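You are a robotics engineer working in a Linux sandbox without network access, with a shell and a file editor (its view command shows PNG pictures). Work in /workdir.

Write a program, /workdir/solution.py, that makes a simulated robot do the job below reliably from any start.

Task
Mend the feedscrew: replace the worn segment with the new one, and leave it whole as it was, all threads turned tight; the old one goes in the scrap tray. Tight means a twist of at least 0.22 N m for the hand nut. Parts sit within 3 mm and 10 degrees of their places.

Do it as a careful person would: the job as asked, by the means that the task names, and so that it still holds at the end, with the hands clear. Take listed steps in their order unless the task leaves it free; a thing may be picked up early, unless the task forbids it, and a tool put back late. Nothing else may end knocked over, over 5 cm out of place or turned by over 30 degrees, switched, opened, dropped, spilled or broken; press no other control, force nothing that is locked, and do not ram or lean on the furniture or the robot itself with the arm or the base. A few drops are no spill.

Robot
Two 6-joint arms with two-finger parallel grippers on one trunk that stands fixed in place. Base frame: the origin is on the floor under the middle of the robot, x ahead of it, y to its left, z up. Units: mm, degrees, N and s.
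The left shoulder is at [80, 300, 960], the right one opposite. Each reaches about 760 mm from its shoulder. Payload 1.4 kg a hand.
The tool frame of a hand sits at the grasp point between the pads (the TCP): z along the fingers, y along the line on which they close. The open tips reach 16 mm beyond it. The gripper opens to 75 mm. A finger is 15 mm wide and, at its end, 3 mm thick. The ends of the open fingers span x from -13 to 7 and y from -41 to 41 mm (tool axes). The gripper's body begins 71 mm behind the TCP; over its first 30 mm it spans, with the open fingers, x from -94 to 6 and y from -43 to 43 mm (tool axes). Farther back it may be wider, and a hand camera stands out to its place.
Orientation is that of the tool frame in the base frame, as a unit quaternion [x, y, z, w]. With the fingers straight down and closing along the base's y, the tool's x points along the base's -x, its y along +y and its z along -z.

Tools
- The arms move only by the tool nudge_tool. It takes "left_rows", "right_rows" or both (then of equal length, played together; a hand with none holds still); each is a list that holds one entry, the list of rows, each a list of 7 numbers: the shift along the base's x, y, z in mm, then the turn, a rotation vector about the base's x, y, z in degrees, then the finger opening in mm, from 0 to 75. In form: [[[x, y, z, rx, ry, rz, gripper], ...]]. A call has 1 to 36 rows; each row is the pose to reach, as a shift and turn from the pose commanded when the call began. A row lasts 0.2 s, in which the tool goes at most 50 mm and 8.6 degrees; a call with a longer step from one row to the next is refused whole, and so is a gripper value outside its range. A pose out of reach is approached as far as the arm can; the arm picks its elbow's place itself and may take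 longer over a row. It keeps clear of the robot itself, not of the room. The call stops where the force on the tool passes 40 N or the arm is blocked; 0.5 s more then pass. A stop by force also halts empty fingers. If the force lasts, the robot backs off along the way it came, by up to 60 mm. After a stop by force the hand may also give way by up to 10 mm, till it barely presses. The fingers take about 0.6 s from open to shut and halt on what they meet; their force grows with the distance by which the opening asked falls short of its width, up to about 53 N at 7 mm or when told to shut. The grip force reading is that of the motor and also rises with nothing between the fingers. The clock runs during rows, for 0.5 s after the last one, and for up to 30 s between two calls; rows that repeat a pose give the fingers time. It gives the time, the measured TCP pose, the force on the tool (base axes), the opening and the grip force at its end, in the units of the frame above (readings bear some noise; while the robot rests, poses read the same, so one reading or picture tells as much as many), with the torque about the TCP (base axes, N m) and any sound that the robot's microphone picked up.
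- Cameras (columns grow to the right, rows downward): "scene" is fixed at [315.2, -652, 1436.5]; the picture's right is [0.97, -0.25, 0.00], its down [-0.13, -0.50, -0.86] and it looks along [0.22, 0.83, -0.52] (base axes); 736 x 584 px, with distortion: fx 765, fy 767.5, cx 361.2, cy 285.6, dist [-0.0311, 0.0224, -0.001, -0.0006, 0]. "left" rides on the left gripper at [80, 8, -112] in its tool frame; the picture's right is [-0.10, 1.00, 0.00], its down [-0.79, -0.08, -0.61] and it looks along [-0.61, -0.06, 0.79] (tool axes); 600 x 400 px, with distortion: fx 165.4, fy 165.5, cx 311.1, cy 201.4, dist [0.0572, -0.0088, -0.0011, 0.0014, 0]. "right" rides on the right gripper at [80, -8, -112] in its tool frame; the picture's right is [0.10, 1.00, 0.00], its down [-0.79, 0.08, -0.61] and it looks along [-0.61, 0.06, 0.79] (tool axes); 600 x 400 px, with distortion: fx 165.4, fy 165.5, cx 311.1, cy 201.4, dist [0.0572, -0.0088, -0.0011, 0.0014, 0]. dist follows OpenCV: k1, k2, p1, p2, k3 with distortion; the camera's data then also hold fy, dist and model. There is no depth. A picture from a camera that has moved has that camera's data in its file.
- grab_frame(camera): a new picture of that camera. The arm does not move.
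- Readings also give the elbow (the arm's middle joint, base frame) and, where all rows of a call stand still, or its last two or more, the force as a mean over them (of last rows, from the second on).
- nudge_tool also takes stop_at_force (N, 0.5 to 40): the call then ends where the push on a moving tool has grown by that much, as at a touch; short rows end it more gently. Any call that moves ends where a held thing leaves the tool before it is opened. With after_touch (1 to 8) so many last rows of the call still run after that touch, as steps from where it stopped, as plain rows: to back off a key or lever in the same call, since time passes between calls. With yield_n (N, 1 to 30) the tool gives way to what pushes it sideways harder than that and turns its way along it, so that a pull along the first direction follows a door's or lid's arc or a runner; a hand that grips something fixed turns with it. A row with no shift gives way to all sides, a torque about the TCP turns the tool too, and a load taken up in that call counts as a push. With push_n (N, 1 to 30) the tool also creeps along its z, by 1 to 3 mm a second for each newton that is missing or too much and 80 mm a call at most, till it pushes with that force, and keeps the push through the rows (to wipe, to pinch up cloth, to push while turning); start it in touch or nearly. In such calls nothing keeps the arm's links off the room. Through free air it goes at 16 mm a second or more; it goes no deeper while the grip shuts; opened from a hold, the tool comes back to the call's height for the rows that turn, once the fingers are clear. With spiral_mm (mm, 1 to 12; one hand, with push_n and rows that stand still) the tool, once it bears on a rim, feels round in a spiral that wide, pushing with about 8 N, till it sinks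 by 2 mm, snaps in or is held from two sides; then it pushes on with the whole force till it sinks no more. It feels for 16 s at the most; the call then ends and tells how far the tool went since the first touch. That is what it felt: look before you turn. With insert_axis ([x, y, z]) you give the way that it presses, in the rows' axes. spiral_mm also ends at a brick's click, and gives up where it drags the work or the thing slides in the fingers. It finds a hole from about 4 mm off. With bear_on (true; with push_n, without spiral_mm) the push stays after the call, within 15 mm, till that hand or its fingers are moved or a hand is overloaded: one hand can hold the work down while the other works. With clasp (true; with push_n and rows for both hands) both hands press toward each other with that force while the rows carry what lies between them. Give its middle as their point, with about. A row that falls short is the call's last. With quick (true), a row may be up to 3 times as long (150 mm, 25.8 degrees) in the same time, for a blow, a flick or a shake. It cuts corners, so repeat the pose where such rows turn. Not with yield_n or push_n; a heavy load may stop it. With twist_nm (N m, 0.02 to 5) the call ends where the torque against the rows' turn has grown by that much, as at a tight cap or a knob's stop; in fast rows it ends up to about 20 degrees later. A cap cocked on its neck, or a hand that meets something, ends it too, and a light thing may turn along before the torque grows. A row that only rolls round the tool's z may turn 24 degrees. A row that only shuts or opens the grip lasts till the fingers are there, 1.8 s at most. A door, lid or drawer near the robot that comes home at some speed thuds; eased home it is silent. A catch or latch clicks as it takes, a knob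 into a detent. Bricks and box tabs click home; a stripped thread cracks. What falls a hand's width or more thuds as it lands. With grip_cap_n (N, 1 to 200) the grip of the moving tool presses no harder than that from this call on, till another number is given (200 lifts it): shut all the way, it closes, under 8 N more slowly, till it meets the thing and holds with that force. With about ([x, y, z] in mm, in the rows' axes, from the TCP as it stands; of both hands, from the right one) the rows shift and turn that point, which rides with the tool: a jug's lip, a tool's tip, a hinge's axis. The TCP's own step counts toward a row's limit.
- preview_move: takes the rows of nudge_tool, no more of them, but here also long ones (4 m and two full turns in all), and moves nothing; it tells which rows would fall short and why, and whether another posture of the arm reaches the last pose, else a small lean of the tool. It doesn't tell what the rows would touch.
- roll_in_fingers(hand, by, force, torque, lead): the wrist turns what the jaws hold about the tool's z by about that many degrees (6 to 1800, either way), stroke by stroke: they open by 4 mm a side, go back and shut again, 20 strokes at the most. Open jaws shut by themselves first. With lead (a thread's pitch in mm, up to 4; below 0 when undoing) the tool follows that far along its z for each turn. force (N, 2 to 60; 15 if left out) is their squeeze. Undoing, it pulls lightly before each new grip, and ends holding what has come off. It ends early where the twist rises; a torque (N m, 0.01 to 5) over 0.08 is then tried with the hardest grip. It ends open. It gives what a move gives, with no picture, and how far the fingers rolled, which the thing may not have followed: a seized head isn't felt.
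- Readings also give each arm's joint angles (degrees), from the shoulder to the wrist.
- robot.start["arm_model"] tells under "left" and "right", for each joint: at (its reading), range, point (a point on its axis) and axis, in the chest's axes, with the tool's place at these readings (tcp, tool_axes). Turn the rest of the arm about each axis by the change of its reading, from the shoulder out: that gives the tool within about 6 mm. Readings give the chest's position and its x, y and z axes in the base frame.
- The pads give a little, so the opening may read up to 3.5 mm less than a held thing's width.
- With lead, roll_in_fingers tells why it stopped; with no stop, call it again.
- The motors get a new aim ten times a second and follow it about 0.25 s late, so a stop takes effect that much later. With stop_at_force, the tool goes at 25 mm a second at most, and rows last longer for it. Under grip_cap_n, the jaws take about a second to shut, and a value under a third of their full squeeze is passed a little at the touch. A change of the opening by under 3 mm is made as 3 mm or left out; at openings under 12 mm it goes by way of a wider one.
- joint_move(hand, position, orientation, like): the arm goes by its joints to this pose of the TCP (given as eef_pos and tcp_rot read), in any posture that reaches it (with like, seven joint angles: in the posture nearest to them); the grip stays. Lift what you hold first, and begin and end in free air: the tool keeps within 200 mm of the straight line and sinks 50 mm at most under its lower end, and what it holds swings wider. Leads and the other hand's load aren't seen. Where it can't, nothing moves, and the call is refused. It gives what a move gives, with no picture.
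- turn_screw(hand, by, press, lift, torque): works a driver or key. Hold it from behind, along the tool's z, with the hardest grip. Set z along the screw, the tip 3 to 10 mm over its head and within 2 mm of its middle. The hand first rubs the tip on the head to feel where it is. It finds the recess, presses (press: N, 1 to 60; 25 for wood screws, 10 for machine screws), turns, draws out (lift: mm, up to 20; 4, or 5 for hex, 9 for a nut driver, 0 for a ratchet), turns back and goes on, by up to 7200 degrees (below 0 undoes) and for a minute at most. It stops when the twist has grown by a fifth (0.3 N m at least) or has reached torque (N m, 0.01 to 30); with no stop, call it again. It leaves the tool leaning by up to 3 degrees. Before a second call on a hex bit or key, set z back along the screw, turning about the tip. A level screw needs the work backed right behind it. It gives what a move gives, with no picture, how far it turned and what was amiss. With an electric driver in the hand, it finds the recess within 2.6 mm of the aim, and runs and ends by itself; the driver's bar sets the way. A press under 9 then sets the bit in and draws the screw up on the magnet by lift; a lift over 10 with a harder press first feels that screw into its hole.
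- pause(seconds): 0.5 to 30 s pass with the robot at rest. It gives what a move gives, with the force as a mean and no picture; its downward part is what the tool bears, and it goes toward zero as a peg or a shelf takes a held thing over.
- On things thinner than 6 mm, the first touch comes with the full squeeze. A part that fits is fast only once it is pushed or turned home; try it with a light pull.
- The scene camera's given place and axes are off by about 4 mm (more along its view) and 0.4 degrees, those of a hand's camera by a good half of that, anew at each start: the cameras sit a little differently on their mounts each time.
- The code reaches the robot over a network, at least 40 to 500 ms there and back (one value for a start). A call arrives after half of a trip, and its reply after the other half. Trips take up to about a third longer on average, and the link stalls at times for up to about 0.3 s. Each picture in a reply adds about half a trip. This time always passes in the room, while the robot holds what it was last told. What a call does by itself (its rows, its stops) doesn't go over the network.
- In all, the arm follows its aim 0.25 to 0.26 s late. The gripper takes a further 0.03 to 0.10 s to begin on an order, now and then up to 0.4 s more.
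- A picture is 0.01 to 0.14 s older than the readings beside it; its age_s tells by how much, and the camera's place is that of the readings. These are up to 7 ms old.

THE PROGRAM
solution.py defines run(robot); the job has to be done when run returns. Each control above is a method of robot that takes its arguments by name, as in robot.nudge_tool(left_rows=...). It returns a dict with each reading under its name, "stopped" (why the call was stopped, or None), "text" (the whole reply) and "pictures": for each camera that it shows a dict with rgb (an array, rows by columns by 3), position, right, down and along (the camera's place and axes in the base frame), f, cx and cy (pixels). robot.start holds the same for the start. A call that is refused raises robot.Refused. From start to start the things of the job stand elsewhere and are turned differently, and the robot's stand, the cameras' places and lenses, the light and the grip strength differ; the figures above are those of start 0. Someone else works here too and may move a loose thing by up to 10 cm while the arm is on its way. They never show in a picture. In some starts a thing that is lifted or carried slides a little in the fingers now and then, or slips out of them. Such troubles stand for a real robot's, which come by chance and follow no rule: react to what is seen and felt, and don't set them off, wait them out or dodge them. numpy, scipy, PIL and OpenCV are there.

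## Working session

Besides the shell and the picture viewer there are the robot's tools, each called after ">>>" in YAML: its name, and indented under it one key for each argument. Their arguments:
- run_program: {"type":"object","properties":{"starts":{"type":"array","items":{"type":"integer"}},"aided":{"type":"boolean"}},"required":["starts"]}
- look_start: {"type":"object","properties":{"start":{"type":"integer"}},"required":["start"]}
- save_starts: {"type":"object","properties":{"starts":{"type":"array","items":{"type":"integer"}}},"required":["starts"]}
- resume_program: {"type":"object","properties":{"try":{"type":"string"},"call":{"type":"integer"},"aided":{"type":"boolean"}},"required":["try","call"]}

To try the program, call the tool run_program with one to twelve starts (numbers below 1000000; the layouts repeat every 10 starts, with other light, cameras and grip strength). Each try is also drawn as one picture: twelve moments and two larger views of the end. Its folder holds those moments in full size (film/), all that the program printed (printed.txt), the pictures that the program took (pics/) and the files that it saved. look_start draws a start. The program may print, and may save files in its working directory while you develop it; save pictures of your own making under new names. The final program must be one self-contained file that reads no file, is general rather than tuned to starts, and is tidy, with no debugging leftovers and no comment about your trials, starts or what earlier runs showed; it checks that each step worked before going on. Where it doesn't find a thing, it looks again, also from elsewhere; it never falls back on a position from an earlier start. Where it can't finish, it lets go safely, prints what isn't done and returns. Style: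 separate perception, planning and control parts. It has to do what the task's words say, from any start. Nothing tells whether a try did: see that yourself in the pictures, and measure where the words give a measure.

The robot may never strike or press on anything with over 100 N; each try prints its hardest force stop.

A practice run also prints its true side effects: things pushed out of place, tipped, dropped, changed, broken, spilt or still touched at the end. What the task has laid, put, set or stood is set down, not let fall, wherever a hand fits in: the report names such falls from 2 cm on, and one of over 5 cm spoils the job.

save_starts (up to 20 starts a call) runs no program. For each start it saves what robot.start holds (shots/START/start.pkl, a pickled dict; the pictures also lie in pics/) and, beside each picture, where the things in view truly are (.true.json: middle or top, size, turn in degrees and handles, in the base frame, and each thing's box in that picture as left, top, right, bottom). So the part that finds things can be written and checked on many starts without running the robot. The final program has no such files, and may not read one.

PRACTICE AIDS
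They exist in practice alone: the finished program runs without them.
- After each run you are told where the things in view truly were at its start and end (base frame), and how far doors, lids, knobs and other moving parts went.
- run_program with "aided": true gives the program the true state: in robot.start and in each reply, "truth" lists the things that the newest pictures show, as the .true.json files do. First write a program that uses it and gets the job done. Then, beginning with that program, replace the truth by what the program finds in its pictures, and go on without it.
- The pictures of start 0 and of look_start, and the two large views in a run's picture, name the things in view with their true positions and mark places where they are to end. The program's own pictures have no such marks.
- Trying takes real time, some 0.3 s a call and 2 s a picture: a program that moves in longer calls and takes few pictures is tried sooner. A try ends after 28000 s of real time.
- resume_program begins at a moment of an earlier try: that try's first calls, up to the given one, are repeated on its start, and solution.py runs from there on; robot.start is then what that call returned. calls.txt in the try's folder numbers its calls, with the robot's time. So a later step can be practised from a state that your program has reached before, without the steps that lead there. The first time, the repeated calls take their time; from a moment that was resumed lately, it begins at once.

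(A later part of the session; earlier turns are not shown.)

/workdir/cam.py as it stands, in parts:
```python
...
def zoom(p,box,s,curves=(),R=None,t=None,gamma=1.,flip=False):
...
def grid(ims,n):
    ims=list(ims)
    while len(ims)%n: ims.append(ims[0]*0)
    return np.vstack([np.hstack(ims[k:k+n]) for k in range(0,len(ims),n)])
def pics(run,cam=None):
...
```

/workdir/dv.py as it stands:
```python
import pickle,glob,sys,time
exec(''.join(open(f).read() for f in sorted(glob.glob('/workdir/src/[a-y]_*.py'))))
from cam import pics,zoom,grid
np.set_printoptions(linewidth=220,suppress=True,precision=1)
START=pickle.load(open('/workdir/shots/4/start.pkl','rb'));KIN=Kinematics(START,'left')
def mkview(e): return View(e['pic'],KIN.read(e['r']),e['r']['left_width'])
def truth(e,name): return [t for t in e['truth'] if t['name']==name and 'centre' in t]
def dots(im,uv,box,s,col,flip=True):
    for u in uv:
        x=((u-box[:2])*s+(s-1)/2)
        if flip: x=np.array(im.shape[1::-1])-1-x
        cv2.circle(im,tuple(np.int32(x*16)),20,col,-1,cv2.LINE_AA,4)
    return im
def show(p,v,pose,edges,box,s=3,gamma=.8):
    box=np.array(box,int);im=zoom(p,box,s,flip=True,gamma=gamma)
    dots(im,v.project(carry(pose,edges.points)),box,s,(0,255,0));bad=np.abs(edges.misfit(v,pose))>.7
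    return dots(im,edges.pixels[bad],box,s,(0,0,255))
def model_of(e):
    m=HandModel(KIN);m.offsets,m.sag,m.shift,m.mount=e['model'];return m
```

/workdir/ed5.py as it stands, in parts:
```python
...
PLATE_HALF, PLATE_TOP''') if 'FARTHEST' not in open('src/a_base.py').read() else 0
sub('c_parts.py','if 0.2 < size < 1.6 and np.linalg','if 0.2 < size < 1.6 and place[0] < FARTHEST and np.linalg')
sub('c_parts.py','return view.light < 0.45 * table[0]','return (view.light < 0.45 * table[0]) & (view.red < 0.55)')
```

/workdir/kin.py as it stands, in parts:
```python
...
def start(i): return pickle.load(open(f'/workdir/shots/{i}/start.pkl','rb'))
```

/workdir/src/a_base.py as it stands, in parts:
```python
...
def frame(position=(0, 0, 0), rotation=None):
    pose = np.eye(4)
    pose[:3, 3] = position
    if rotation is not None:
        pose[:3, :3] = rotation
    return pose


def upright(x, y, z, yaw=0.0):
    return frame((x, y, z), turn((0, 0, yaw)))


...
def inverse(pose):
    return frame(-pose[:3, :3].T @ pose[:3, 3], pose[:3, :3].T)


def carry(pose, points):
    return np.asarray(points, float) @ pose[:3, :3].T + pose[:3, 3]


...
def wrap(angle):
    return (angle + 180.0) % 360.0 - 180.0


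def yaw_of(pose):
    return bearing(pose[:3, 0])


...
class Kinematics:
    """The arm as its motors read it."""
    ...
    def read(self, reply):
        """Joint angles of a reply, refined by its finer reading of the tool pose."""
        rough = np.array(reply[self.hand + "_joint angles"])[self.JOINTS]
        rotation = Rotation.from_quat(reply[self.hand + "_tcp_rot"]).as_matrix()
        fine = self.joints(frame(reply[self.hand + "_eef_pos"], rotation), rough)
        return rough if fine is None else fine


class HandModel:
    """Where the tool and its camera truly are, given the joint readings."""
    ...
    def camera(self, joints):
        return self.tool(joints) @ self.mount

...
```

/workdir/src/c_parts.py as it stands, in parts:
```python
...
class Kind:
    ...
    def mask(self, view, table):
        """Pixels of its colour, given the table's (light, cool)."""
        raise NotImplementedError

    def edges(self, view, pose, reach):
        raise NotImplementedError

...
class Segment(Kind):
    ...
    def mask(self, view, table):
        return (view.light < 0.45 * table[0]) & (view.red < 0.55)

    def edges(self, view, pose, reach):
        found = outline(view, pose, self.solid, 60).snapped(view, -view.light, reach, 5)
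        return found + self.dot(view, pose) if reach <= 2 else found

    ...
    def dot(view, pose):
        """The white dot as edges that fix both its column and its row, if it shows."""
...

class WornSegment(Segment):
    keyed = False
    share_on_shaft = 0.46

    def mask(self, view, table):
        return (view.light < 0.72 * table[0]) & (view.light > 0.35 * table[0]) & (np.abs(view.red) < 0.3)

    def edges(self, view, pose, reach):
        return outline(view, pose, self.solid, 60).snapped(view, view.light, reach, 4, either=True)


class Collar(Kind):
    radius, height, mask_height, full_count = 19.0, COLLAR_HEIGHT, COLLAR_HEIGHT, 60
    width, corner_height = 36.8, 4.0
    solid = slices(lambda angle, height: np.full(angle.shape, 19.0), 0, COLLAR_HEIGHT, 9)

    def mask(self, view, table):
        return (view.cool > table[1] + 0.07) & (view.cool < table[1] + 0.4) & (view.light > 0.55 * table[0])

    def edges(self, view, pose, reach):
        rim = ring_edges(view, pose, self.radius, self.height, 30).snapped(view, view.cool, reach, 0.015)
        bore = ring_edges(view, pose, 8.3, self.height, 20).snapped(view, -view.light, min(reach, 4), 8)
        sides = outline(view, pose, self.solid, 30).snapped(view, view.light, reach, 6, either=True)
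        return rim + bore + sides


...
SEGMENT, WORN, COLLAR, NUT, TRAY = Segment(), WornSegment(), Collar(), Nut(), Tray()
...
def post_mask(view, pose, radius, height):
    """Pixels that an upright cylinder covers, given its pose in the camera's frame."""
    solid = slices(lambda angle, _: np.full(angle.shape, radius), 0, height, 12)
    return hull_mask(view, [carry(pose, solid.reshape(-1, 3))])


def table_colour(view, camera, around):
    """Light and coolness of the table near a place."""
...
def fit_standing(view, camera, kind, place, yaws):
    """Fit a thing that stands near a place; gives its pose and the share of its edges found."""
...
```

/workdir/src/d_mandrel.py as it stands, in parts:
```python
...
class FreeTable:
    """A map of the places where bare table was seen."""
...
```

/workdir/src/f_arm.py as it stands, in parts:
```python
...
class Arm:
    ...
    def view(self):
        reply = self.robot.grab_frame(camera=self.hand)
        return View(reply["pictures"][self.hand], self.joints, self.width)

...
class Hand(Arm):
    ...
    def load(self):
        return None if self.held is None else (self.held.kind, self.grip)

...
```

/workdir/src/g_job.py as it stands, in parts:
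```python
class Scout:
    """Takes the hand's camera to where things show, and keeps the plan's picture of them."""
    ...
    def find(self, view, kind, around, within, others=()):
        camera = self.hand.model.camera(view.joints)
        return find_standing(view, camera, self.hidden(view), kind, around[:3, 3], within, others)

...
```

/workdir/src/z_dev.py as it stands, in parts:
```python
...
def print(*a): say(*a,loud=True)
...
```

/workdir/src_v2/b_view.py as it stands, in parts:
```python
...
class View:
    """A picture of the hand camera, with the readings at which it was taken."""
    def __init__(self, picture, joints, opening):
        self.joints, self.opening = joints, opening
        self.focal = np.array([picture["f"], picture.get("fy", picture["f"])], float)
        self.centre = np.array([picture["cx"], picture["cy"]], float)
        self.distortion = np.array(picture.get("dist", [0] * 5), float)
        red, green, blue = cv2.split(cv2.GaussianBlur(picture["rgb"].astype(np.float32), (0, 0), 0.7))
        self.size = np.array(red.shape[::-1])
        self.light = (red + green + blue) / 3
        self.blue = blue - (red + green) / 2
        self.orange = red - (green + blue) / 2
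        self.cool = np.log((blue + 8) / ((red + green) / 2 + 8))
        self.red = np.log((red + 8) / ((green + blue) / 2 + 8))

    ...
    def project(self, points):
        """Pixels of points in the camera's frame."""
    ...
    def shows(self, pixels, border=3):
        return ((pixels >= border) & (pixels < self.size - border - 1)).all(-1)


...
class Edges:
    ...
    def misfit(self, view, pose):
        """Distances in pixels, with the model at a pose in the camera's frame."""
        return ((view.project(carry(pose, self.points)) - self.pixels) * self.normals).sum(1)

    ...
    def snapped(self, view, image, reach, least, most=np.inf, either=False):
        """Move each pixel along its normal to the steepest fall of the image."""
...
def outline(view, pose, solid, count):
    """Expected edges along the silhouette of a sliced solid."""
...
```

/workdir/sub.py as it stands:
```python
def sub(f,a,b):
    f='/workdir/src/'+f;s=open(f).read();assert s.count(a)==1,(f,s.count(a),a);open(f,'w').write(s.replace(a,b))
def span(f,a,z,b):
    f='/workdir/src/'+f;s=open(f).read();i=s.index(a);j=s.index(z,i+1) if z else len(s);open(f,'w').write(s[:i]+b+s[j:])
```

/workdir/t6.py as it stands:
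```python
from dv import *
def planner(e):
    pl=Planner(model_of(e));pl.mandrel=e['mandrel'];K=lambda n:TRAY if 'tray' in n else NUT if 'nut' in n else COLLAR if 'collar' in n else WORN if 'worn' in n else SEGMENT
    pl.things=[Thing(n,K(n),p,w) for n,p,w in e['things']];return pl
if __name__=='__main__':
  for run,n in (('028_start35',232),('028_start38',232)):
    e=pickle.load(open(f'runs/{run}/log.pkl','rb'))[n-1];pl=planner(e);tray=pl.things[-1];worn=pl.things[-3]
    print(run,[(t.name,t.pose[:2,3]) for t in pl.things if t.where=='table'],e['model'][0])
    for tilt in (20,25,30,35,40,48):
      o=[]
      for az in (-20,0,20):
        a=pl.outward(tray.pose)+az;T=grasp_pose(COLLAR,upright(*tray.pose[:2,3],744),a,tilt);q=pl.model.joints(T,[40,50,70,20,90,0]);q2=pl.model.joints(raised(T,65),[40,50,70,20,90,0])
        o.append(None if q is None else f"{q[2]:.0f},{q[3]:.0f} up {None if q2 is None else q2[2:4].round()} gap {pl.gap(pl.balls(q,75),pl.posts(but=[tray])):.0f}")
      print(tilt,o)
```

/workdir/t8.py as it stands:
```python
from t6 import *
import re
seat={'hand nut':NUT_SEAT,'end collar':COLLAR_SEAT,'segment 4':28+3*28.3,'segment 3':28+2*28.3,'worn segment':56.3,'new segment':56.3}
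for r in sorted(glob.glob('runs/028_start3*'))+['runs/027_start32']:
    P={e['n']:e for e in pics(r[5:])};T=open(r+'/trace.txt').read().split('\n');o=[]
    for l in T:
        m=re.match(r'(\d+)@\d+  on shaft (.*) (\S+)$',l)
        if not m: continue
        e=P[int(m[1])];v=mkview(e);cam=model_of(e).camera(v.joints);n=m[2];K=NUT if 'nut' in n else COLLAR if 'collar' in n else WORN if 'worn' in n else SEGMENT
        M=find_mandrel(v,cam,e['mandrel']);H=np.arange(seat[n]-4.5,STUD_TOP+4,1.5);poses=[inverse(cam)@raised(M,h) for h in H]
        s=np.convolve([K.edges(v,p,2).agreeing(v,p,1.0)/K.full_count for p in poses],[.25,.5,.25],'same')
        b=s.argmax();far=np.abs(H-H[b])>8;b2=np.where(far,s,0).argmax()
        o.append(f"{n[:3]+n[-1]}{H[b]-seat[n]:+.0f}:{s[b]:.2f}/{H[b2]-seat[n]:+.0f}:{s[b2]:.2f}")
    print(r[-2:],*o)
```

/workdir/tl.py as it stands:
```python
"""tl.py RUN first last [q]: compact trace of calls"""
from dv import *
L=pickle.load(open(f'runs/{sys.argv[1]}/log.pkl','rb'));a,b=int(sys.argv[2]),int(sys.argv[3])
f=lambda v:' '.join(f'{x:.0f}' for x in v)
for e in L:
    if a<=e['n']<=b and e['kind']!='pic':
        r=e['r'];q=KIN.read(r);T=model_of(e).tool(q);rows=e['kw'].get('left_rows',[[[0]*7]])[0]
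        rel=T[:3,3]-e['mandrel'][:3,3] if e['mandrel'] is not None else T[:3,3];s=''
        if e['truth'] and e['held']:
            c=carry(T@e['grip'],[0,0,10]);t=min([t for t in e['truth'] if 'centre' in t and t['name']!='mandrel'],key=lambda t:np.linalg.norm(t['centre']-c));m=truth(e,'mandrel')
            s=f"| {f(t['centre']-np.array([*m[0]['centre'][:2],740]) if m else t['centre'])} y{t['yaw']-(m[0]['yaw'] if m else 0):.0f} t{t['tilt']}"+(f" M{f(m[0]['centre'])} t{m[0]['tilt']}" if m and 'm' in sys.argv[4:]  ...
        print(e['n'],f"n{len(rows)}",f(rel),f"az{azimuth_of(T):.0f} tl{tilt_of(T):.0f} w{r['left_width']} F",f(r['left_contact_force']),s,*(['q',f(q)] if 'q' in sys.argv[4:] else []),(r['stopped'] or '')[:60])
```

>>> run_program:
  starts: [33,35,38]
  aided: true

```text
start 33: the program ran to its end; ended at 1128 s after 481 calls; force stops 0; side effects: none; picture: runs/029_start33/film.png
truly, at the start (base frame, mm): mandrel middle [482.0, 56.0, 826.0], turned -77.0 degrees; segment middle [482.0, 56.0, 782.0], turned -77.0 degrees; segment middle [330.0, 147.0, 754.0], turned -33.0 degrees; segment middle [482.0, 56.0, 839.0], turned -77.0 degrees; segment middle [482.0, 56.0, 867.0], turned -77.0 degrees; end collar middle [482.0, 56.0, 889.0], turned -77.0 degrees; hand nut middle [482.0, 56.0, 909.0], turned -77.0 degrees; worn segment middle [482.0, 56.0, 810.0], turned -77.0 degrees; scrap tray top [538.0, -131.0, 744.0], turned -61.0 degrees; scrap tray middle [538.0, -131.0, 754.0], turned -61.0 degrees; green plug middle [607.0, 385.0, 747.0], turned -180.0 degrees; yellow plug middle [649.0, 377.0, 747.0], turned 0.0 degrees; lab beaker middle [450.0, -510.0, 917.0], turned -90.0 degrees; lab bottle middle [620.0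, -400.0, 938.0], turned -90.0 degrees; cap middle [620.0, -400.0, 999.0], turned -90.0 degrees; top left counter drawer middle [522.0, -570.0, 744.0], slid to 0.0 (shut 0.0, open 445.0)
truly, at the end (base frame, mm): mandrel middle [482.0, 56.0, 826.0], turned -77.0 degrees; segment middle [482.0, 55.0, 782.0], turned -77.0 degrees; segment middle [482.0, 55.0, 810.0], turned -78.0 degrees; segment middle [482.0, 55.0, 839.0], turned -76.0 degrees; segment middle [482.0, 55.0, 867.0], turned -79.0 degrees; end collar middle [482.0, 56.0, 889.0], turned -76.0 degrees; hand nut middle [482.0, 56.0, 909.0], turned 126.0 degrees; worn segment middle [541.0, -135.0, 758.0], turned -64.0 degrees; scrap tray top [538.0, -131.0, 744.0], turned -61.0 degrees; lab beaker middle [450.0, -510.0, 917.0], turned -90.0 degrees; cap middle [620.0, -400.0, 999.0], turned -90.0 degrees; lab bottle middle [620.0, -400.0, 938.0], turned -90.0 degrees; scrap tray middle [538.0, -131.0, 754.0], turned -61.0 degrees; green plug middle [607.0, 385.0, 747.0], turned -180.0 degrees; yellow plug middle [649.0, 377.0, 747.0], turned 0.0 degrees; top left counter drawer middle [522.0, -570.0, 744.0], slid to 0.0 (shut 0.0, open 445.0)
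truly, parts that move: top left counter drawer slides from 0 (shut) to 445 (open) mm: 0 at the start, 0 to 0 on the way, 0 at the end
289@645 Trouble: the segment 4 does not go down the shaft.
472@1112  pull up True (3.2, 0.46) 157.3
481@1128 DONE

start 35: the program ran to its end; ended at 476 s after 196 calls; force stops 0; side effects: screw segment worn is still touched; picture: runs/029_start35/film.png
truly, at the start (base frame, mm): mandrel middle [493.0, 38.0, 826.0], turned -124.0 degrees; segment middle [493.0, 38.0, 782.0], turned -124.0 degrees; segment middle [376.0, 230.0, 754.0], turned -62.0 degrees; segment middle [493.0, 38.0, 839.0], turned -124.0 degrees; segment middle [493.0, 38.0, 867.0], turned -124.0 degrees; end collar middle [493.0, 38.0, 889.0], turned -124.0 degrees; hand nut middle [493.0, 38.0, 909.0], turned -124.0 degrees; worn segment middle [493.0, 38.0, 810.0], turned -124.0 degrees; scrap tray top [556.0, -192.0, 744.0], turned -59.0 degrees; green plug middle [657.0, 335.0, 747.0], turned -180.0 degrees; scrap tray middle [556.0, -192.0, 754.0], turned -59.0 degrees; lab beaker middle [500.0, -560.0, 917.0], turned -90.0 degrees; yellow plug middle [699.0, 327.0, 747.0], turned 0.0 degrees; lab bottle middle [670.0, -450.0, 938.0], turned -90.0 degrees; cap middle [670.0, -450.0, 999.0], turned -90.0 degrees; top left counter drawer middle [572.0, -620.0, 744.0], slid to 0.0 (shut 0.0, open 445.0)
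truly, at the end (base frame, mm): mandrel middle [493.0, 38.0, 826.0], turned -124.0 degrees; segment middle [493.0, 38.0, 782.0], turned -124.0 degrees; segment middle [376.0, 230.0, 754.0], turned -62.0 degrees; segment middle [582.0, 160.0, 754.0], turned -123.0 degrees; segment middle [408.0, -87.0, 754.0], turned -156.0 degrees; end collar middle [371.0, 121.0, 748.0], turned -123.0 degrees; hand nut middle [489.0, 208.0, 752.0], turned 133.0 degrees; worn segment middle [425.0, 60.0, 951.0], turned -124.0 degrees; scrap tray top [556.0, -192.0, 744.0], turned -59.0 degrees; lab beaker middle [500.0, -560.0, 917.0], turned -90.0 degrees; scrap tray middle [556.0, -192.0, 754.0], turned -59.0 degrees; cap middle [670.0, -450.0, 999.0], turned -90.0 degrees; leaflet middle [805.0, 58.0, 873.0], turned -89.0 degrees; lab bottle middle [670.0, -450.0, 938.0], turned -90.0 degrees; green plug middle [657.0, 335.0, 747.0], turned -180.0 degrees; yellow plug middle [699.0, 327.0, 747.0], turned 0.0 degrees
truly, parts that move: top left counter drawer slides from 0 (shut) to 445 (open) mm: 0 at the start, 0 to 0 on the way, 0 at the end
196@476 Trouble: no free place on the table for the worn segment.
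196@476 Trouble: no free place on the table for the worn segment.
196@476 Trouble: no free place on the table for the worn segment.
196@476 Trouble: no free place on the table for the worn segment.
196@476 Trouble: no free place on the table for the worn segment.
196@476 Trouble: no free place on the table for the worn segment.
196@476 GAVE UP at take off the worn segment

start 38: the program ran to its end; ended at 1428 s after 603 calls; force stops 0; side effects: none; picture: runs/029_start38/film.png
truly, at the start (base frame, mm): mandrel middle [495.0, 71.0, 826.0], turned -120.0 degrees; segment middle [495.0, 71.0, 782.0], turned -120.0 degrees; segment middle [435.0, 284.0, 754.0], turned -43.0 degrees; segment middle [495.0, 71.0, 839.0], turned -120.0 degrees; segment middle [495.0, 71.0, 867.0], turned -120.0 degrees; end collar middle [495.0, 71.0, 889.0], turned -120.0 degrees; hand nut middle [495.0, 71.0, 909.0], turned -120.0 degrees; worn segment middle [495.0, 71.0, 810.0], turned -120.0 degrees; scrap tray top [590.0, -153.0, 744.0], turned -67.0 degrees; green plug middle [657.0, 335.0, 747.0], turned -180.0 degrees; lab beaker middle [500.0, -560.0, 917.0], turned -90.0 degrees; yellow plug middle [699.0, 327.0, 747.0], turned 0.0 degrees; scrap tray middle [590.0, -153.0, 754.0], turned -67.0 degrees; lab bottle middle [670.0, -450.0, 938.0], turned -90.0 degrees; top left counter drawer middle [572.0, -620.0, 744.0], slid to 0.0 (shut 0.0, open 445.0); leak tester middle [469.0, 708.0, 768.0], turned -90.0 degrees
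truly, at the end (base frame, mm): mandrel middle [491.0, 65.0, 826.0], turned -119.0 degrees; segment middle [490.0, 65.0, 782.0], turned -110.0 degrees; segment middle [491.0, 65.0, 810.0], turned -115.0 degrees; segment middle [491.0, 65.0, 839.0], turned -122.0 degrees; segment middle [491.0, 64.0, 867.0], turned -120.0 degrees; end collar middle [490.0, 65.0, 889.0], turned -121.0 degrees; hand nut middle [491.0, 65.0, 909.0], turned -160.0 degrees; worn segment middle [593.0, -155.0, 758.0], turned -158.0 degrees; scrap tray top [590.0, -153.0, 744.0], turned -67.0 degrees; lab beaker middle [500.0, -560.0, 917.0], turned -90.0 degrees; lab bottle middle [670.0, -450.0, 938.0], turned -90.0 degrees; scrap tray middle [590.0, -153.0, 754.0], turned -67.0 degrees
truly, parts that move: top left counter drawer slides from 0 (shut) to 445 (open) mm: 0 at the start, 0 to 0 on the way, 0 at the end
259@613 Trouble: the new segment does not go down the shaft.
335@796 Trouble: the new segment has slid in the fingers.
557@1358  pull up True (3.2, 0.46) 157.3
581@1392 calib right [3.8 1.8 1.5 1.6 1.2 1.8 0.6 2.  1.9] err [-0.3  0.5  0. ] yaw -0 tilt 0 [ 0.  -0.4 -0.1 -0.1  1.7 -0.3]
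583@1396  look worn segment False [457.1 -99.4] err [-0.9 -0.4  0.1] yaw -0 tilt 0
601@1423  look scrap tray False [ 590. -155.] err [-0.  -2.  -2.1] yaw -90 tilt 0
603@1428 DONE
```

```bash
cd /workdir && cat > t13.py <<'E'
from t6 import *
ims=[]
for run in sys.argv[1:]:
    S=pickle.load(open(f'runs/{run}/states.pkl','rb'));d=[pickle.loads(b) for b in S.values() if pickle.loads(b)['k']<=7][-1]
    bare=np.unpackbits(d['table'])[:150*270].reshape(150,270)
    im=cv2.resize(np.dstack([bare*160]*3).astype(np.uint8),None,fx=2,fy=2,interpolation=0)
    px=lambda p:tuple(int(v) for v in((p[:2]-FreeTable.CORNER)/2)[::-1])
    for n,k,p,w,*_ in d['things']:
        if w!='stack':cv2.circle(im,px(p[:3,3]),38 if 'tray' in n else 13,(0,0,255),1)
    cv2.circle(im,px(d['mandrel'][:3,3]),14,(0,255,0),1)
    for y in(300,-300):cv2.circle(im,px(np.array([60,y])),280,(255,120,0),1)
    ims.append(np.ascontiguousarray(im[::-1,::-1]))
cv2.imwrite('v/a.png',grid(ims,2))
E
python t13.py 029_start35 029_start38; cut -c1-150 runs/029_start38/trace.txt | sed -n '/== 7/,/== 8/p'; cut -c1-150 runs/029_start33/trace.txt | sed -n '/== 9/,/== 10/p'
```

```text
219@506 == 7 put on the new segment
221@513  look new segment True [432.2 284.4] err [-2.8  0.4  2.3] yaw 0 tilt 0
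224@518  shut new segment True w 52.3 az 46 u 6.7
227@523  mandrel err [-0.3 -0.9  0.8] yaw -0 tilt 0
259@613  slide to 56 got 60.3 w 47.6
259@613 Trouble: the new segment does not go down the shaft.
270@644  slide to 68 got 65.5 w 47.6
279@670  slide to 90 got 69.0 w 47.2
301@737  slide to 56 got 60.6 w 48.0
302@738  let go stack [481.2  75.7 812.8]
306@743  mandrel err [-0.5  0.1  0.2] yaw 0 tilt 0
306@743  on shaft new segment 0.0
312@756  shut new segment True w 51.9 az 15 u 8.3
325@780  let go table [535.5 326.3 759.8]
328@783  look new segment True [539.1 326.3] err [-1.9  1.3  2.6] yaw 0 tilt 0
332@790  shut new segment True w 51.9 az 0 u 8.0
335@796  mandrel err [ 0.8  2.1 -0.2] yaw 0 tilt 0
335@796 Trouble: the new segment has slid in the fingers.
340@806  let go table [537.  323.5 759.3]
344@810  look new segment True [543. 323.] err [-3.   2.   2.3] yaw -0 tilt 0
347@816  shut new segment True w 52.3 az 0 u 7.8
350@822  mandrel err [0.2 1.3 0.3] yaw 0 tilt 0
367@868  slide to 56 got 58.1 w 51.9
368@869  let go stack [482.6  68.8 815.5]
369@871  put on [('man', 826, -119), ('seg', 782, -110), ('seg', 810, -119)]
371@872  mandrel err [-0.8 -0.3  0.3] yaw 0 tilt 0
371@872  on shaft new segment 0.0
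371@872 == 8 put on the segment 3
258@569 == 9 put on the segment 4
260@574  look segment 4 True [588.1 189.7] err [-4.9  3.7  0.7] yaw 1 tilt 0
263@578  shut segment 4 True w 52.5 az -1 u 16.1
266@584  mandrel err [-3.9 -0.4  0.7] yaw -1 tilt 0
289@645  slide to 113 got 116.1 w 51.8
289@645 Trouble: the segment 4 does not go down the shaft.
295@661  slide to 124 got 121.4 w 51.8
306@692  slide to 146 got 148.9 w 51.2
314@705  let go table [587.7 188.7 765.8]
318@709  look segment 4 True [594.1 187.2] err [-4.9  1.2  0.5] yaw 3 tilt 0
321@714  shut segment 4 True w 52.5 az 0 u 15.9
324@720  mandrel err [-3.9 -0.3  0.5] yaw -0 tilt 0
338@755  slide to 113 got 114.7 w 52.5
339@756  let go stack [474.1  61.  877.6]
340@758  put on [('man', 826, -77), ('seg', 782, -77), ('seg', 810, -77), ('seg', 839, -76), ('seg', 867, -79)]
342@759  mandrel err [-3.5  0.3  0.6] yaw -1 tilt 0
342@759  on shaft segment 4 -1.5
342@759 == 10 put on the end collar
```

View /workdir/v/a.png

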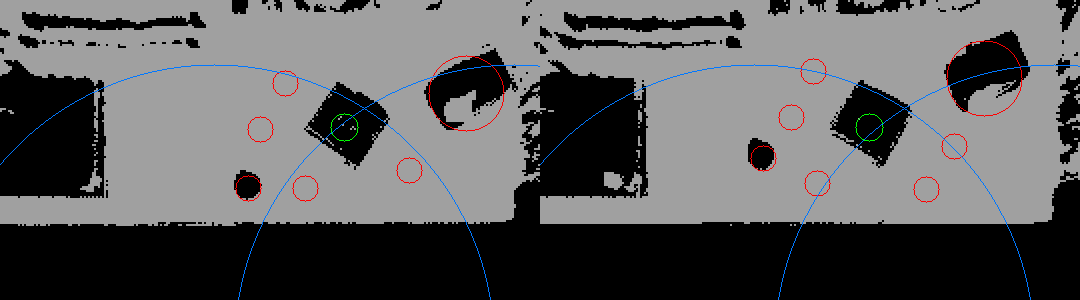

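```bash
cd /workdir && python tl.py 029_start38 224 270 m | cut -c1-110; python tl.py 029_start33 267 292 | cut -c1-90
```

```text
224 n2 -68 207 19 az42 tl48 w52.3 F -2 0 3  
225 n6 -69 205 84 az42 tl48 w52.3 F -0 0 -3 | -61 212 82 y78 t3 M495 71 826 t0 
226 n14 -72 48 142 az-35 tl48 w52.3 F 1 1 -4 | -63 44 140 y1 t3 M495 71 826 t0 
228 n6 -54 38 198 az-35 tl48 w52.3 F 1 -0 -3 | -45 31 197 y1 t2 M495 71 826 t0 
229 n5 -9 6 195 az-35 tl48 w52.3 F -4 2 -1 | 0 -1 194 y1 t2 M495 71 826 t0 
230 n9 -7 6 191 az-35 tl48 w52.3 F 1 0 1 | 1 -2 191 y1 t2 M495 71 826 t0 
231 n11 -12 8 178 az-35 tl46 w52.3 F 4 -2 -0 | -4 1 176 y1 t3 M495 71 826 t0 
232 n11 -12 8 170 az-35 tl47 w51.9 F 2 -0 1 | -3 1 169 y2 t3 M495 71 826 t0 
233 n11 -9 7 162 az-35 tl47 w51.9 F 4 -2 -2 | 0 0 161 y2 t1 M495 71 826 t0 
234 n11 -9 8 153 az-35 tl48 w51.9 F 5 -2 -1 | 0 1 152 y2 t2 M495 71 826 t0 
235 n11 -9 7 147 az-35 tl47 w51.9 F 4 -1 -1 | 0 1 146 y2 t2 M495 71 826 t0 
236 n11 -9 7 141 az-35 tl47 w51.9 F 4 -1 -1 | 0 0 140 y2 t2 M495 71 826 t0 
237 n11 -8 8 135 az-35 tl47 w51.9 F 5 -2 -1 | 0 0 134 y2 t2 M495 71 826 t0 
238 n11 -9 7 131 az-35 tl48 w51.9 F 4 -2 -2 | 0 0 130 y2 t1 M495 71 826 t0 
239 n11 -9 7 125 az-36 tl47 w51.5 F 4 -2 0 | 0 0 123 y1 t2 M495 71 826 t0 
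240 n11 -9 7 118 az-36 tl48 w51.5 F 5 -3 -1 | 0 0 116 y1 t1 M495 71 826 t0 
241 n11 -9 7 112 az-36 tl47 w51.1 F 4 -2 0 | 0 0 111 y1 t2 M495 71 826 t0 
242 n11 -9 7 107 az-36 tl47 w51.1 F 4 -2 0 | 0 0 107 y1 t2 M495 71 826 t0 
243 n11 -8 8 106 az-37 tl47 w49.9 F 2 -1 1 | 0 0 106 y1 t2 M495 71 826 t0 
244 n11 -9 7 99 az-35 tl48 w49.9 F 6 -2 -0 | 0 0 99 y2 t1 M495 71 826 t0 
245 n11 -9 7 95 az-36 tl48 w49.5 F 5 -2 -2 | 0 0 94 y2 t1 M495 71 826 t0 
246 n11 -9 7 90 az-36 tl47 w49.5 F 4 -2 -1 | 0 0 89 y2 t1 M495 71 826 t0 
247 n11 -9 7 85 az-36 tl48 w49.5 F 4 -1 -1 | 0 0 85 y2 t1 M495 71 826 t0 
248 n11 -8 7 82 az-36 tl48 w49.1 F 3 -1 0 | 0 0 81 y1 t2 M495 71 826 t0 
249 n11 -8 7 80 az-36 tl48 w49.1 F 3 -3 -0 | 0 0 79 y1 t2 M495 71 826 t0 
250 n11 -8 7 78 az-36 tl48 w48.8 F 2 -1 2 | 0 0 77 y1 t2 M495 71 826 t0 
251 n11 -9 7 77 az-30 tl48 w48.4 F 2 -1 2 | 0 0 76 y7 t2 M495 71 826 t0 
252 n11 -8 7 77 az-30 tl48 w48.4 F 2 -2 1 | 0 0 76 y7 t2 M495 71 826 t0 
253 n12 -7 9 77 az-43 tl48 w48.4 F 2 -2 0 | 0 0 76 y-5 t2 M495 71 826 t0 
254 n13 -9 7 77 az-25 tl48 w48.0 F 4 -2 2 | 0 0 76 y12 t2 M495 71 826 t0 
255 n13 -6 10 76 az-49 tl47 w48.0 F 0 -1 2 | 0 0 75 y-11 t3 M495 71 826 t0 
256 n12 -8 9 77 az-37 tl48 w48.0 F 1 -2 3 | 0 0 75 y0 t3 M495 71 826 t0 
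257 n11 -8 9 77 az-37 tl48 w48.0 F 1 -1 3 | 0 0 75 y0 t3 M495 71 826 t0 
258 n11 -8 8 77 az-31 tl48 w47.6 F 2 -1 3 | 0 0 75 y6 t3 M495 71 826 t0 
259 n12 -7 10 76 az-43 tl47 w47.6 F 1 -1 4 | 0 0 75 y-5 t3 M495 71 826 t0 
260 n4 -5 11 78 az-44 tl48 w47.6 F 3 -6 -5 | 0 0 76 y-7 t4 M496 72 827 t1 
261 n11 -6 10 78 az-45 tl48 w47.6 F 1 -2 -3 | 0 0 75 y-8 t3 M495 71 826 t0 
262 n11 -6 10 78 az-46 tl47 w47.6 F 3 -4 -4 | 0 0 75 y-8 t3 M495 71 826 t0 
263 n11 -6 9 79 az-41 tl47 w47.6 F 2 -3 -4 | 0 0 76 y-2 t3 M495 71 826 t0 
264 n12 -5 10 79 az-52 tl47 w47.6 F 1 -2 -4 | 0 0 76 y-12 t3 M495 72 826 t0 
265 n13 -8 8 80 az-34 tl47 w47.6 F -0 -2 -3 | 0 0 76 y5 t3 M494 72 826 t0 
266 n13 -5 14 80 az-57 tl47 w47.6 F -0 -1 -3 | 0 1 77 y-15 t3 M494 75 827 t1 
267 n11 -6 13 80 az-58 tl46 w47.6 F -1 -3 -3 | 0 0 76 y-15 t3 M494 74 827 t0 
268 n12 -6 9 80 az-46 tl48 w47.6 F 4 -4 -5 | 0 0 76 y-7 t3 M495 71 826 t0 
269 n11 -6 8 81 az-46 tl48 w47.6 F 6 -6 -7 | 0 0 77 y-6 t3 M495 70 826 t0 
270 n11 -6 7 81 az-41 tl48 w47.6 F 3 -4 -5 | 0 0 77 y-1 t3 M495 70 827 t0 
267 n5 -36 46 203 az-52 tl35 w52.2 F -3 1 -2 | -32 38 195 y0 t2 
268 n5 -2 3 203 az-53 tl35 w52.2 F -4 2 -2 | 2 -5 194 y-1 t2 
269 n4 -2 3 195 az-53 tl35 w52.2 F 0 0 1 | 1 -5 186 y-1 t2 
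270 n9 -2 4 196 az-52 tl35 w52.2 F 1 0 0 | 0 -5 185 y0 t2 
271 n9 -1 5 196 az-52 tl35 w52.2 F -3 2 -2 | 2 -5 186 y0 t2 
272 n9 -0 3 196 az-53 tl35 w52.2 F -3 2 -2 | 3 -7 187 y-1 t3 
273 n11 -1 2 196 az-52 tl35 w52.2 F 5 -1 2 | 2 -6 187 y0 t2 
274 n11 -2 3 196 az-52 tl35 w52.2 F 4 -3 3 | 2 -6 187 y0 t2 
275 n11 -8 7 180 az-46 tl32 w52.2 F 1 -1 -1 | -5 0 169 y6 t1 
276 n11 -5 7 170 az-46 tl34 w52.2 F 6 -2 -0 | 0 -1 159 y6 t1 
277 n11 -5 6 162 az-46 tl34 w52.2 F 4 -1 1 | 0 -1 151 y6 t1 
278 n11 -5 6 157 az-46 tl34 w52.2 F 5 -1 1 | 0 -1 146 y6 t1 
279 n11 -5 7 155 az-46 tl34 w52.2 F 5 -0 2 | 0 -1 145 y6 t1 
280 n12 -3 8 144 az-58 tl34 w52.2 F 7 -2 -2 | 0 -1 133 y-6 t1 
281 n11 -3 8 139 az-58 tl34 w51.8 F 6 -1 -1 | 0 0 127 y-5 t1 
282 n11 -3 8 138 az-58 tl34 w51.8 F 4 -1 2 | 0 -1 127 y-5 t1 
283 n13 -6 6 138 az-41 tl35 w51.8 F 4 -0 5 | 0 -1 127 y13 t0 
284 n13 -3 8 138 az-64 tl34 w51.8 F 10 -2 3 | 0 -1 127 y-9 t1 
285 n12 -4 7 138 az-52 tl34 w51.8 F 5 -1 3 | 0 -1 127 y2 t0 
286 n11 -4 7 138 az-52 tl34 w51.8 F 4 -0 4 | 0 -1 127 y2 t1 
287 n11 -5 7 138 az-46 tl34 w51.8 F 7 -0 4 | 0 -1 127 y8 t1 
288 n12 -3 7 138 az-58 tl35 w51.8 F 4 -1 5 | 0 -1 127 y-3 t1 
289 n13 -6 6 138 az-41 tl35 w51.8 F 6 -1 7 | 0 -1 127 y14 t0 
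290 n4 -5 6 140 az-41 tl35 w51.8 F 7 -2 -4 | 0 -1 127 y14 t1 
291 n11 -5 5 140 az-40 tl34 w51.8 F 4 -1 -2 | 0 -1 127 y14 t1 
292 n11 -5 6 141 az-41 tl34 w51.8 F 5 -1 -1 | 0 -1 128 y14 t1 
```

```bash
cd /workdir && cat > dv.py <<'E'
import pickle,glob,sys,time
exec(''.join(open(f).read() for f in sorted(glob.glob('/workdir/src/[a-y]_*.py'))))
from cam import pics,zoom,grid
np.set_printoptions(linewidth=220,suppress=True,precision=1)
START=pickle.load(open('/workdir/shots/4/start.pkl','rb'));KINS={h:Kinematics(START,h) for h in('left','right')};KIN=KINS['left']
def side(e): return e.get('side','left')
def mkview(e): return View(e['pic'],KINS[side(e)].read(e['r']),e['r'][side(e)+'_width'])
def truth(e,name): return [t for t in e['truth'] if t['name']==name and 'centre' in t]
def dots(im,uv,box,s,col,flip=True):
    for u in uv:
        x=((u-box[:2])*s+(s-1)/2)
        if flip: x=np.array(im.shape[1::-1])-1-x
        cv2.circle(im,tuple(np.int32(x*16)),20,col,-1,cv2.LINE_AA,4)
    return im
def show(p,v,pose,edges,box,s=3,gamma=.8):
    box=np.array(box,int);im=zoom(p,box,s,flip=True,gamma=gamma)
    dots(im,v.project(carry(pose,edges.points)),box,s,(0,255,0));bad=np.abs(edges.misfit(v,pose))>.7
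    return dots(im,edges.pixels[bad],box,s,(0,0,255))
def model_of(e):
    m=HandModel(KINS[side(e)]);m.offsets,m.sag,m.shift,m.mount=e['model'];return m
E
cat > t14.py <<'E'
from t6 import *
ims=[]
for run in sys.argv[1:]:
    o=[]
    for e in pics(run):
        w=[t for t in e['things'] if t[0]=='worn segment' and t[2]=='table'];tr=e['truth'] and truth(e,'worn segment')
        if not w or not tr or tr[0]['centre'][2]>756: continue
        v=mkview(e);md=model_of(e);cam=md.camera(v.joints);c=np.array(tr[0]['centre'],float);d=np.linalg.norm(cam[:3,3]-c)
        px=v.project(carry(inverse(cam),c[None]))
        if d>260 or not v.shows(px,25)[0]: continue
        class H: held=None;model=md;plan=planner(e)
        f=Scout(H).find(v,WORN,frame(c),140);pose,sh=fit_standing(v,cam,WORN,np.r_[c[:2],740],WORN.first_yaws)
        tc=table_colour(v,cam,c);o.append(f"{e['n']}:d{d:.0f} {'OK' if f is not None else 'no'} {sh:.2f}")
        if (f is None or d<150) and len(ims)<12:
            q=inverse(cam)@pose;x,y=px[0].astype(int);b=np.array([x-60,y-55,x+60,y+55]);ims.append(show(e['pic'],v,q,WORN.edges(v,q,2),b,2));cv2.putText(ims[-1],str(e['n']),(2,14),0,.5,(255,0,255),1)
            ims.append(zoom(dict(rgb=np.dstack([WORN.mask(v,tc)*255]*3).astype(np.uint8)),b,2,flip=True))
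    print(run,*o)
cv2.imwrite('v/a.png',grid(ims,4))
E
python t14.py 029_start38 028_start35
```

```text
029_start38 577:d249 no 0.62 583:d173 no 0.67 587:d174 no 0.77
028_start35 241:d174 no 0.47 246:d139 OK 0.62 256:d176 OK 0.55 260:d140 OK 0.63 272:d175 OK 0.52 277:d138 OK 0.63 287:d175 no 0.43 292:d139 OK 0.68 302:d177 OK 0.73 306:d138 OK 0.63
```

View /workdir/v/a.png

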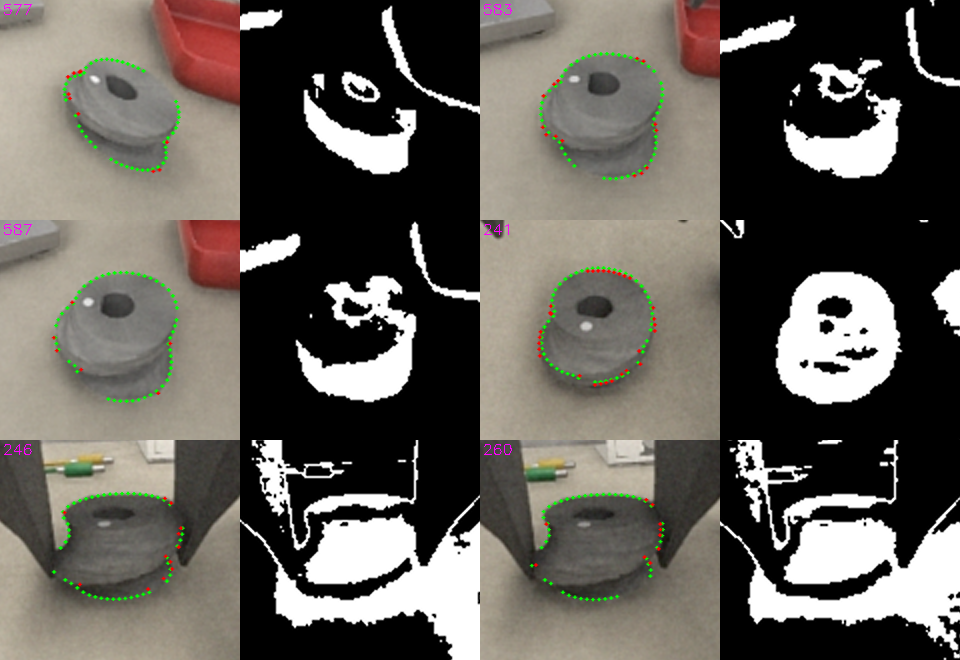

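```bash
cd /workdir && cat > t15.py <<'E'
from t6 import *
class W1(WornSegment):
    def mask(s,view,table): return (view.cool>table[1]+0.06)&(view.cool<table[1]+0.4)&(view.light>0.3*table[0])
    def edges(s,view,pose,reach): return outline(view,pose,s.solid,60).snapped(view,view.cool,reach,0.012)
class W2(W1):
    tolerance=1.0
    def edges(s,view,pose,reach):
        return outline(view,pose,s.solid,60).snapped(view,view.cool-0.25*np.log(view.light+8),reach,0.015)+s.dot(view,pose) if reach<=2 else outline(view,pose,s.solid,60).snapped(view,view.cool-0.25*np.log(view.light+8),reach,0.015)
for run in sys.argv[1:]:
    for e in pics(run):
        w=[t for t in e['things'] if t[0]=='worn segment' and t[2]=='table'];tr=e['truth'] and truth(e,'worn segment')
        if not w or not tr or tr[0]['centre'][2]>756: continue
        v=mkview(e);md=model_of(e);cam=md.camera(v.joints);c=np.array(tr[0]['centre'],float);d=np.linalg.norm(cam[:3,3]-c)
        px=v.project(carry(inverse(cam),c[None]))
        if d>420 or d<150 or not v.shows(px,25)[0]: continue
        class H: held=None;model=md;plan=planner(e)
        tc=table_colour(v,cam,c);m=cv2.erode(post_mask(v,inverse(cam)@upright(*c[:2],745),17,20).astype(np.uint8),np.ones((5,5)))>0
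        o=[]
        for K in(WORN,W1(),W2()):
            f=Scout(H).find(v,K,frame(c),140);pose,sh=fit_standing(v,cam,K,np.r_[c[:2],740],K.first_yaws)
            o.append(f"{sh:.2f} "+('none' if f is None else f"{np.linalg.norm(f[:2,3]-c[:2]):.0f}mm y{wrap(yaw_of(f)+90-tr[0]['yaw']):.0f}"))
        print(e['n'],int(d),np.percentile(100*(v.cool[m]-tc[1]),[10,50,90]).round(),np.percentile(100*v.light[m]/tc[0],[10,50,90]).round(),o)
E
python t15.py 029_start38 028_start35
```

```text
227 369 [ 6.  9. 11.] [33. 60. 73.] ['0.87 3mm y5', '0.67 11mm y1', '1.00 2mm y3']
306 325 [ 7. 10. 11.] [35. 62. 74.] ['0.63 none', '0.72 4mm y-0', '0.92 1mm y-7']
335 333 [ 8. 10. 11.] [39. 64. 76.] ['0.73 5mm y-4', '0.60 4mm y-3', '0.87 3mm y-0']
350 340 [ 7. 10. 11.] [35. 63. 76.] ['0.82 5mm y8', '0.65 4mm y16', '0.93 2mm y4']
371 325 [ 8. 10. 11.] [35. 61. 74.] ['0.72 none', '0.72 5mm y-0', '0.92 1mm y1']
380 361 [ 9. 11. 12.] [43. 65. 75.] ['0.72 5mm y-20', '0.77 3mm y0', '0.97 4mm y-8']
402 362 [ 9. 10. 12.] [43. 65. 75.] ['0.75 5mm y-1', '0.90 3mm y-10', '0.98 3mm y0']
404 405 [ 5.  9. 10.] [28. 58. 73.] ['0.92 3mm y5', '0.70 14mm y-11', '0.95 3mm y-1']
410 356 [ 9. 10. 12.] [44. 66. 74.] ['0.65 none', '0.77 0mm y-1', '0.98 3mm y0']
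425 364 [ 9. 11. 12.] [43. 65. 74.] ['0.65 4mm y-0', '0.85 1mm y-6', '0.95 3mm y3']
427 267 [ 7. 10. 11.] [29. 56. 70.] ['0.77 3mm y9', '0.70 10mm y-13', '0.92 3mm y7']
434 390 [ 9. 10. 11.] [45. 67. 75.] ['0.77 4mm y37', '0.78 3mm y21', '1.00 3mm y4']
445 389 [ 9. 10. 12.] [43. 66. 76.] ['0.72 5mm y2', '0.73 3mm y69', '0.95 4mm y9']
453 389 [ 8. 10. 11.] [44. 65. 77.] ['0.73 3mm y53', '0.73 1mm y-17', '0.97 4mm y-1']
462 389 [ 8. 11. 12.] [45. 68. 78.] ['0.77 none', '0.70 4mm y-2', '1.00 3mm y-9']
464 388 [ 9. 10. 12.] [43. 67. 76.] ['0.78 4mm y-13', '0.78 4mm y1', '1.00 4mm y-12']
562 389 [ 9. 10. 12.] [47. 68. 79.] ['0.73 none', '0.68 3mm y5', '0.92 4mm y-11']
567 418 [ 9. 10. 11.] [43. 72. 79.] ['0.68 6mm y-17', '0.92 6mm y1', '0.95 7mm y16']
571 353 [ 9. 10. 12.] [43. 68. 76.] ['0.50 none', '0.75 2mm y-1', '1.03 3mm y1']
573 264 [ 8. 10. 11.] [47. 68. 76.] ['0.33 none', '0.60 5mm y-0', '0.82 none']
577 248 [ 9. 11. 12.] [43. 76. 83.] ['0.62 none', '0.90 1mm y-1', '1.00 3mm y0']
583 172 [ 9. 10. 12.] [46. 74. 85.] ['0.67 none', '0.73 1mm y1', '0.97 1mm y-1']
585 292 [ 9. 10. 11.] [34. 78. 86.] ['0.68 1mm y-19', '0.92 1mm y2', '1.07 1mm y-1']
587 174 [ 9. 11. 12.] [46. 73. 85.] ['0.77 none', '0.82 2mm y-2', '1.00 3mm y-0']
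241 173 [ 8.  9. 11.] [36. 64. 73.] ['0.47 none', '0.68 2mm y-1', '0.90 3mm y2']
256 176 [ 8.  9. 11.] [37. 65. 74.] ['0.55 4mm y9', '0.58 2mm y0', '0.92 3mm y1']
272 175 [ 8. 10. 11.] [34. 63. 72.] ['0.52 4mm y5', '0.45 none', '0.95 4mm y1']
287 174 [ 8.  9. 11.] [33. 61. 70.] ['0.43 none', '0.55 1mm y2', '0.92 3mm y1']
302 177 [ 8.  9. 11.] [37. 65. 74.] ['0.73 4mm y-3', '0.65 1mm y-1', '1.02 4mm y2']
```

```bash
cd /workdir && cat > ed6.py <<'E'
from sub import *
sub('b_view.py','''        self.red = np.log(''','''        self.grey = self.cool - 0.25 * np.log(self.light + 8)
        self.red = np.log(''')
span('c_parts.py','class WornSegment','class Collar','''class WornSegment(Segment):
    keyed = False
    tolerance, share_on_shaft = 1.0, 0.46

    def mask(self, view, table):
        return (view.cool > table[1] + 0.06) & (view.cool < table[1] + 0.4) & (view.light > 0.3 * table[0])

    def edges(self, view, pose, reach):
        found = outline(view, pose, self.solid, 60).snapped(view, view.grey, reach, 0.015)
        return found + self.dot(view, pose) if reach <= 2 else found


''')
E
python ed6.py; sed -e "s/if not m: continue/if not m or 'worn' not in m[2]: continue/" -e "s/sorted(glob.glob('runs\/028_start3\*'))/sorted(glob.glob('runs\/02[89]_start3*'))/" -e "s/STUD_TOP+4/160/" t8.py > t8b.py; python t8b.py
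```

```text
30 wort+0:0.53/+95:0.24
31 wort+0:0.54/+32:0.15
33
34 wort+0:0.51/+12:0.16
35 wort+0:0.52/+48:0.20
36 wort+0:0.47/+95:0.17
37 wort+0:0.56/+26:0.20
38 wort+0:0.55/+92:0.17 wort+0:0.54/+86:0.24
39 wort-2:0.54/+86:0.16
33 wort-2:0.48/+64:0.15
35 wort+0:0.53/+101:0.17
38 wort+0:0.54/+86:0.20
32 wort+0:0.53/+62:0.19
```

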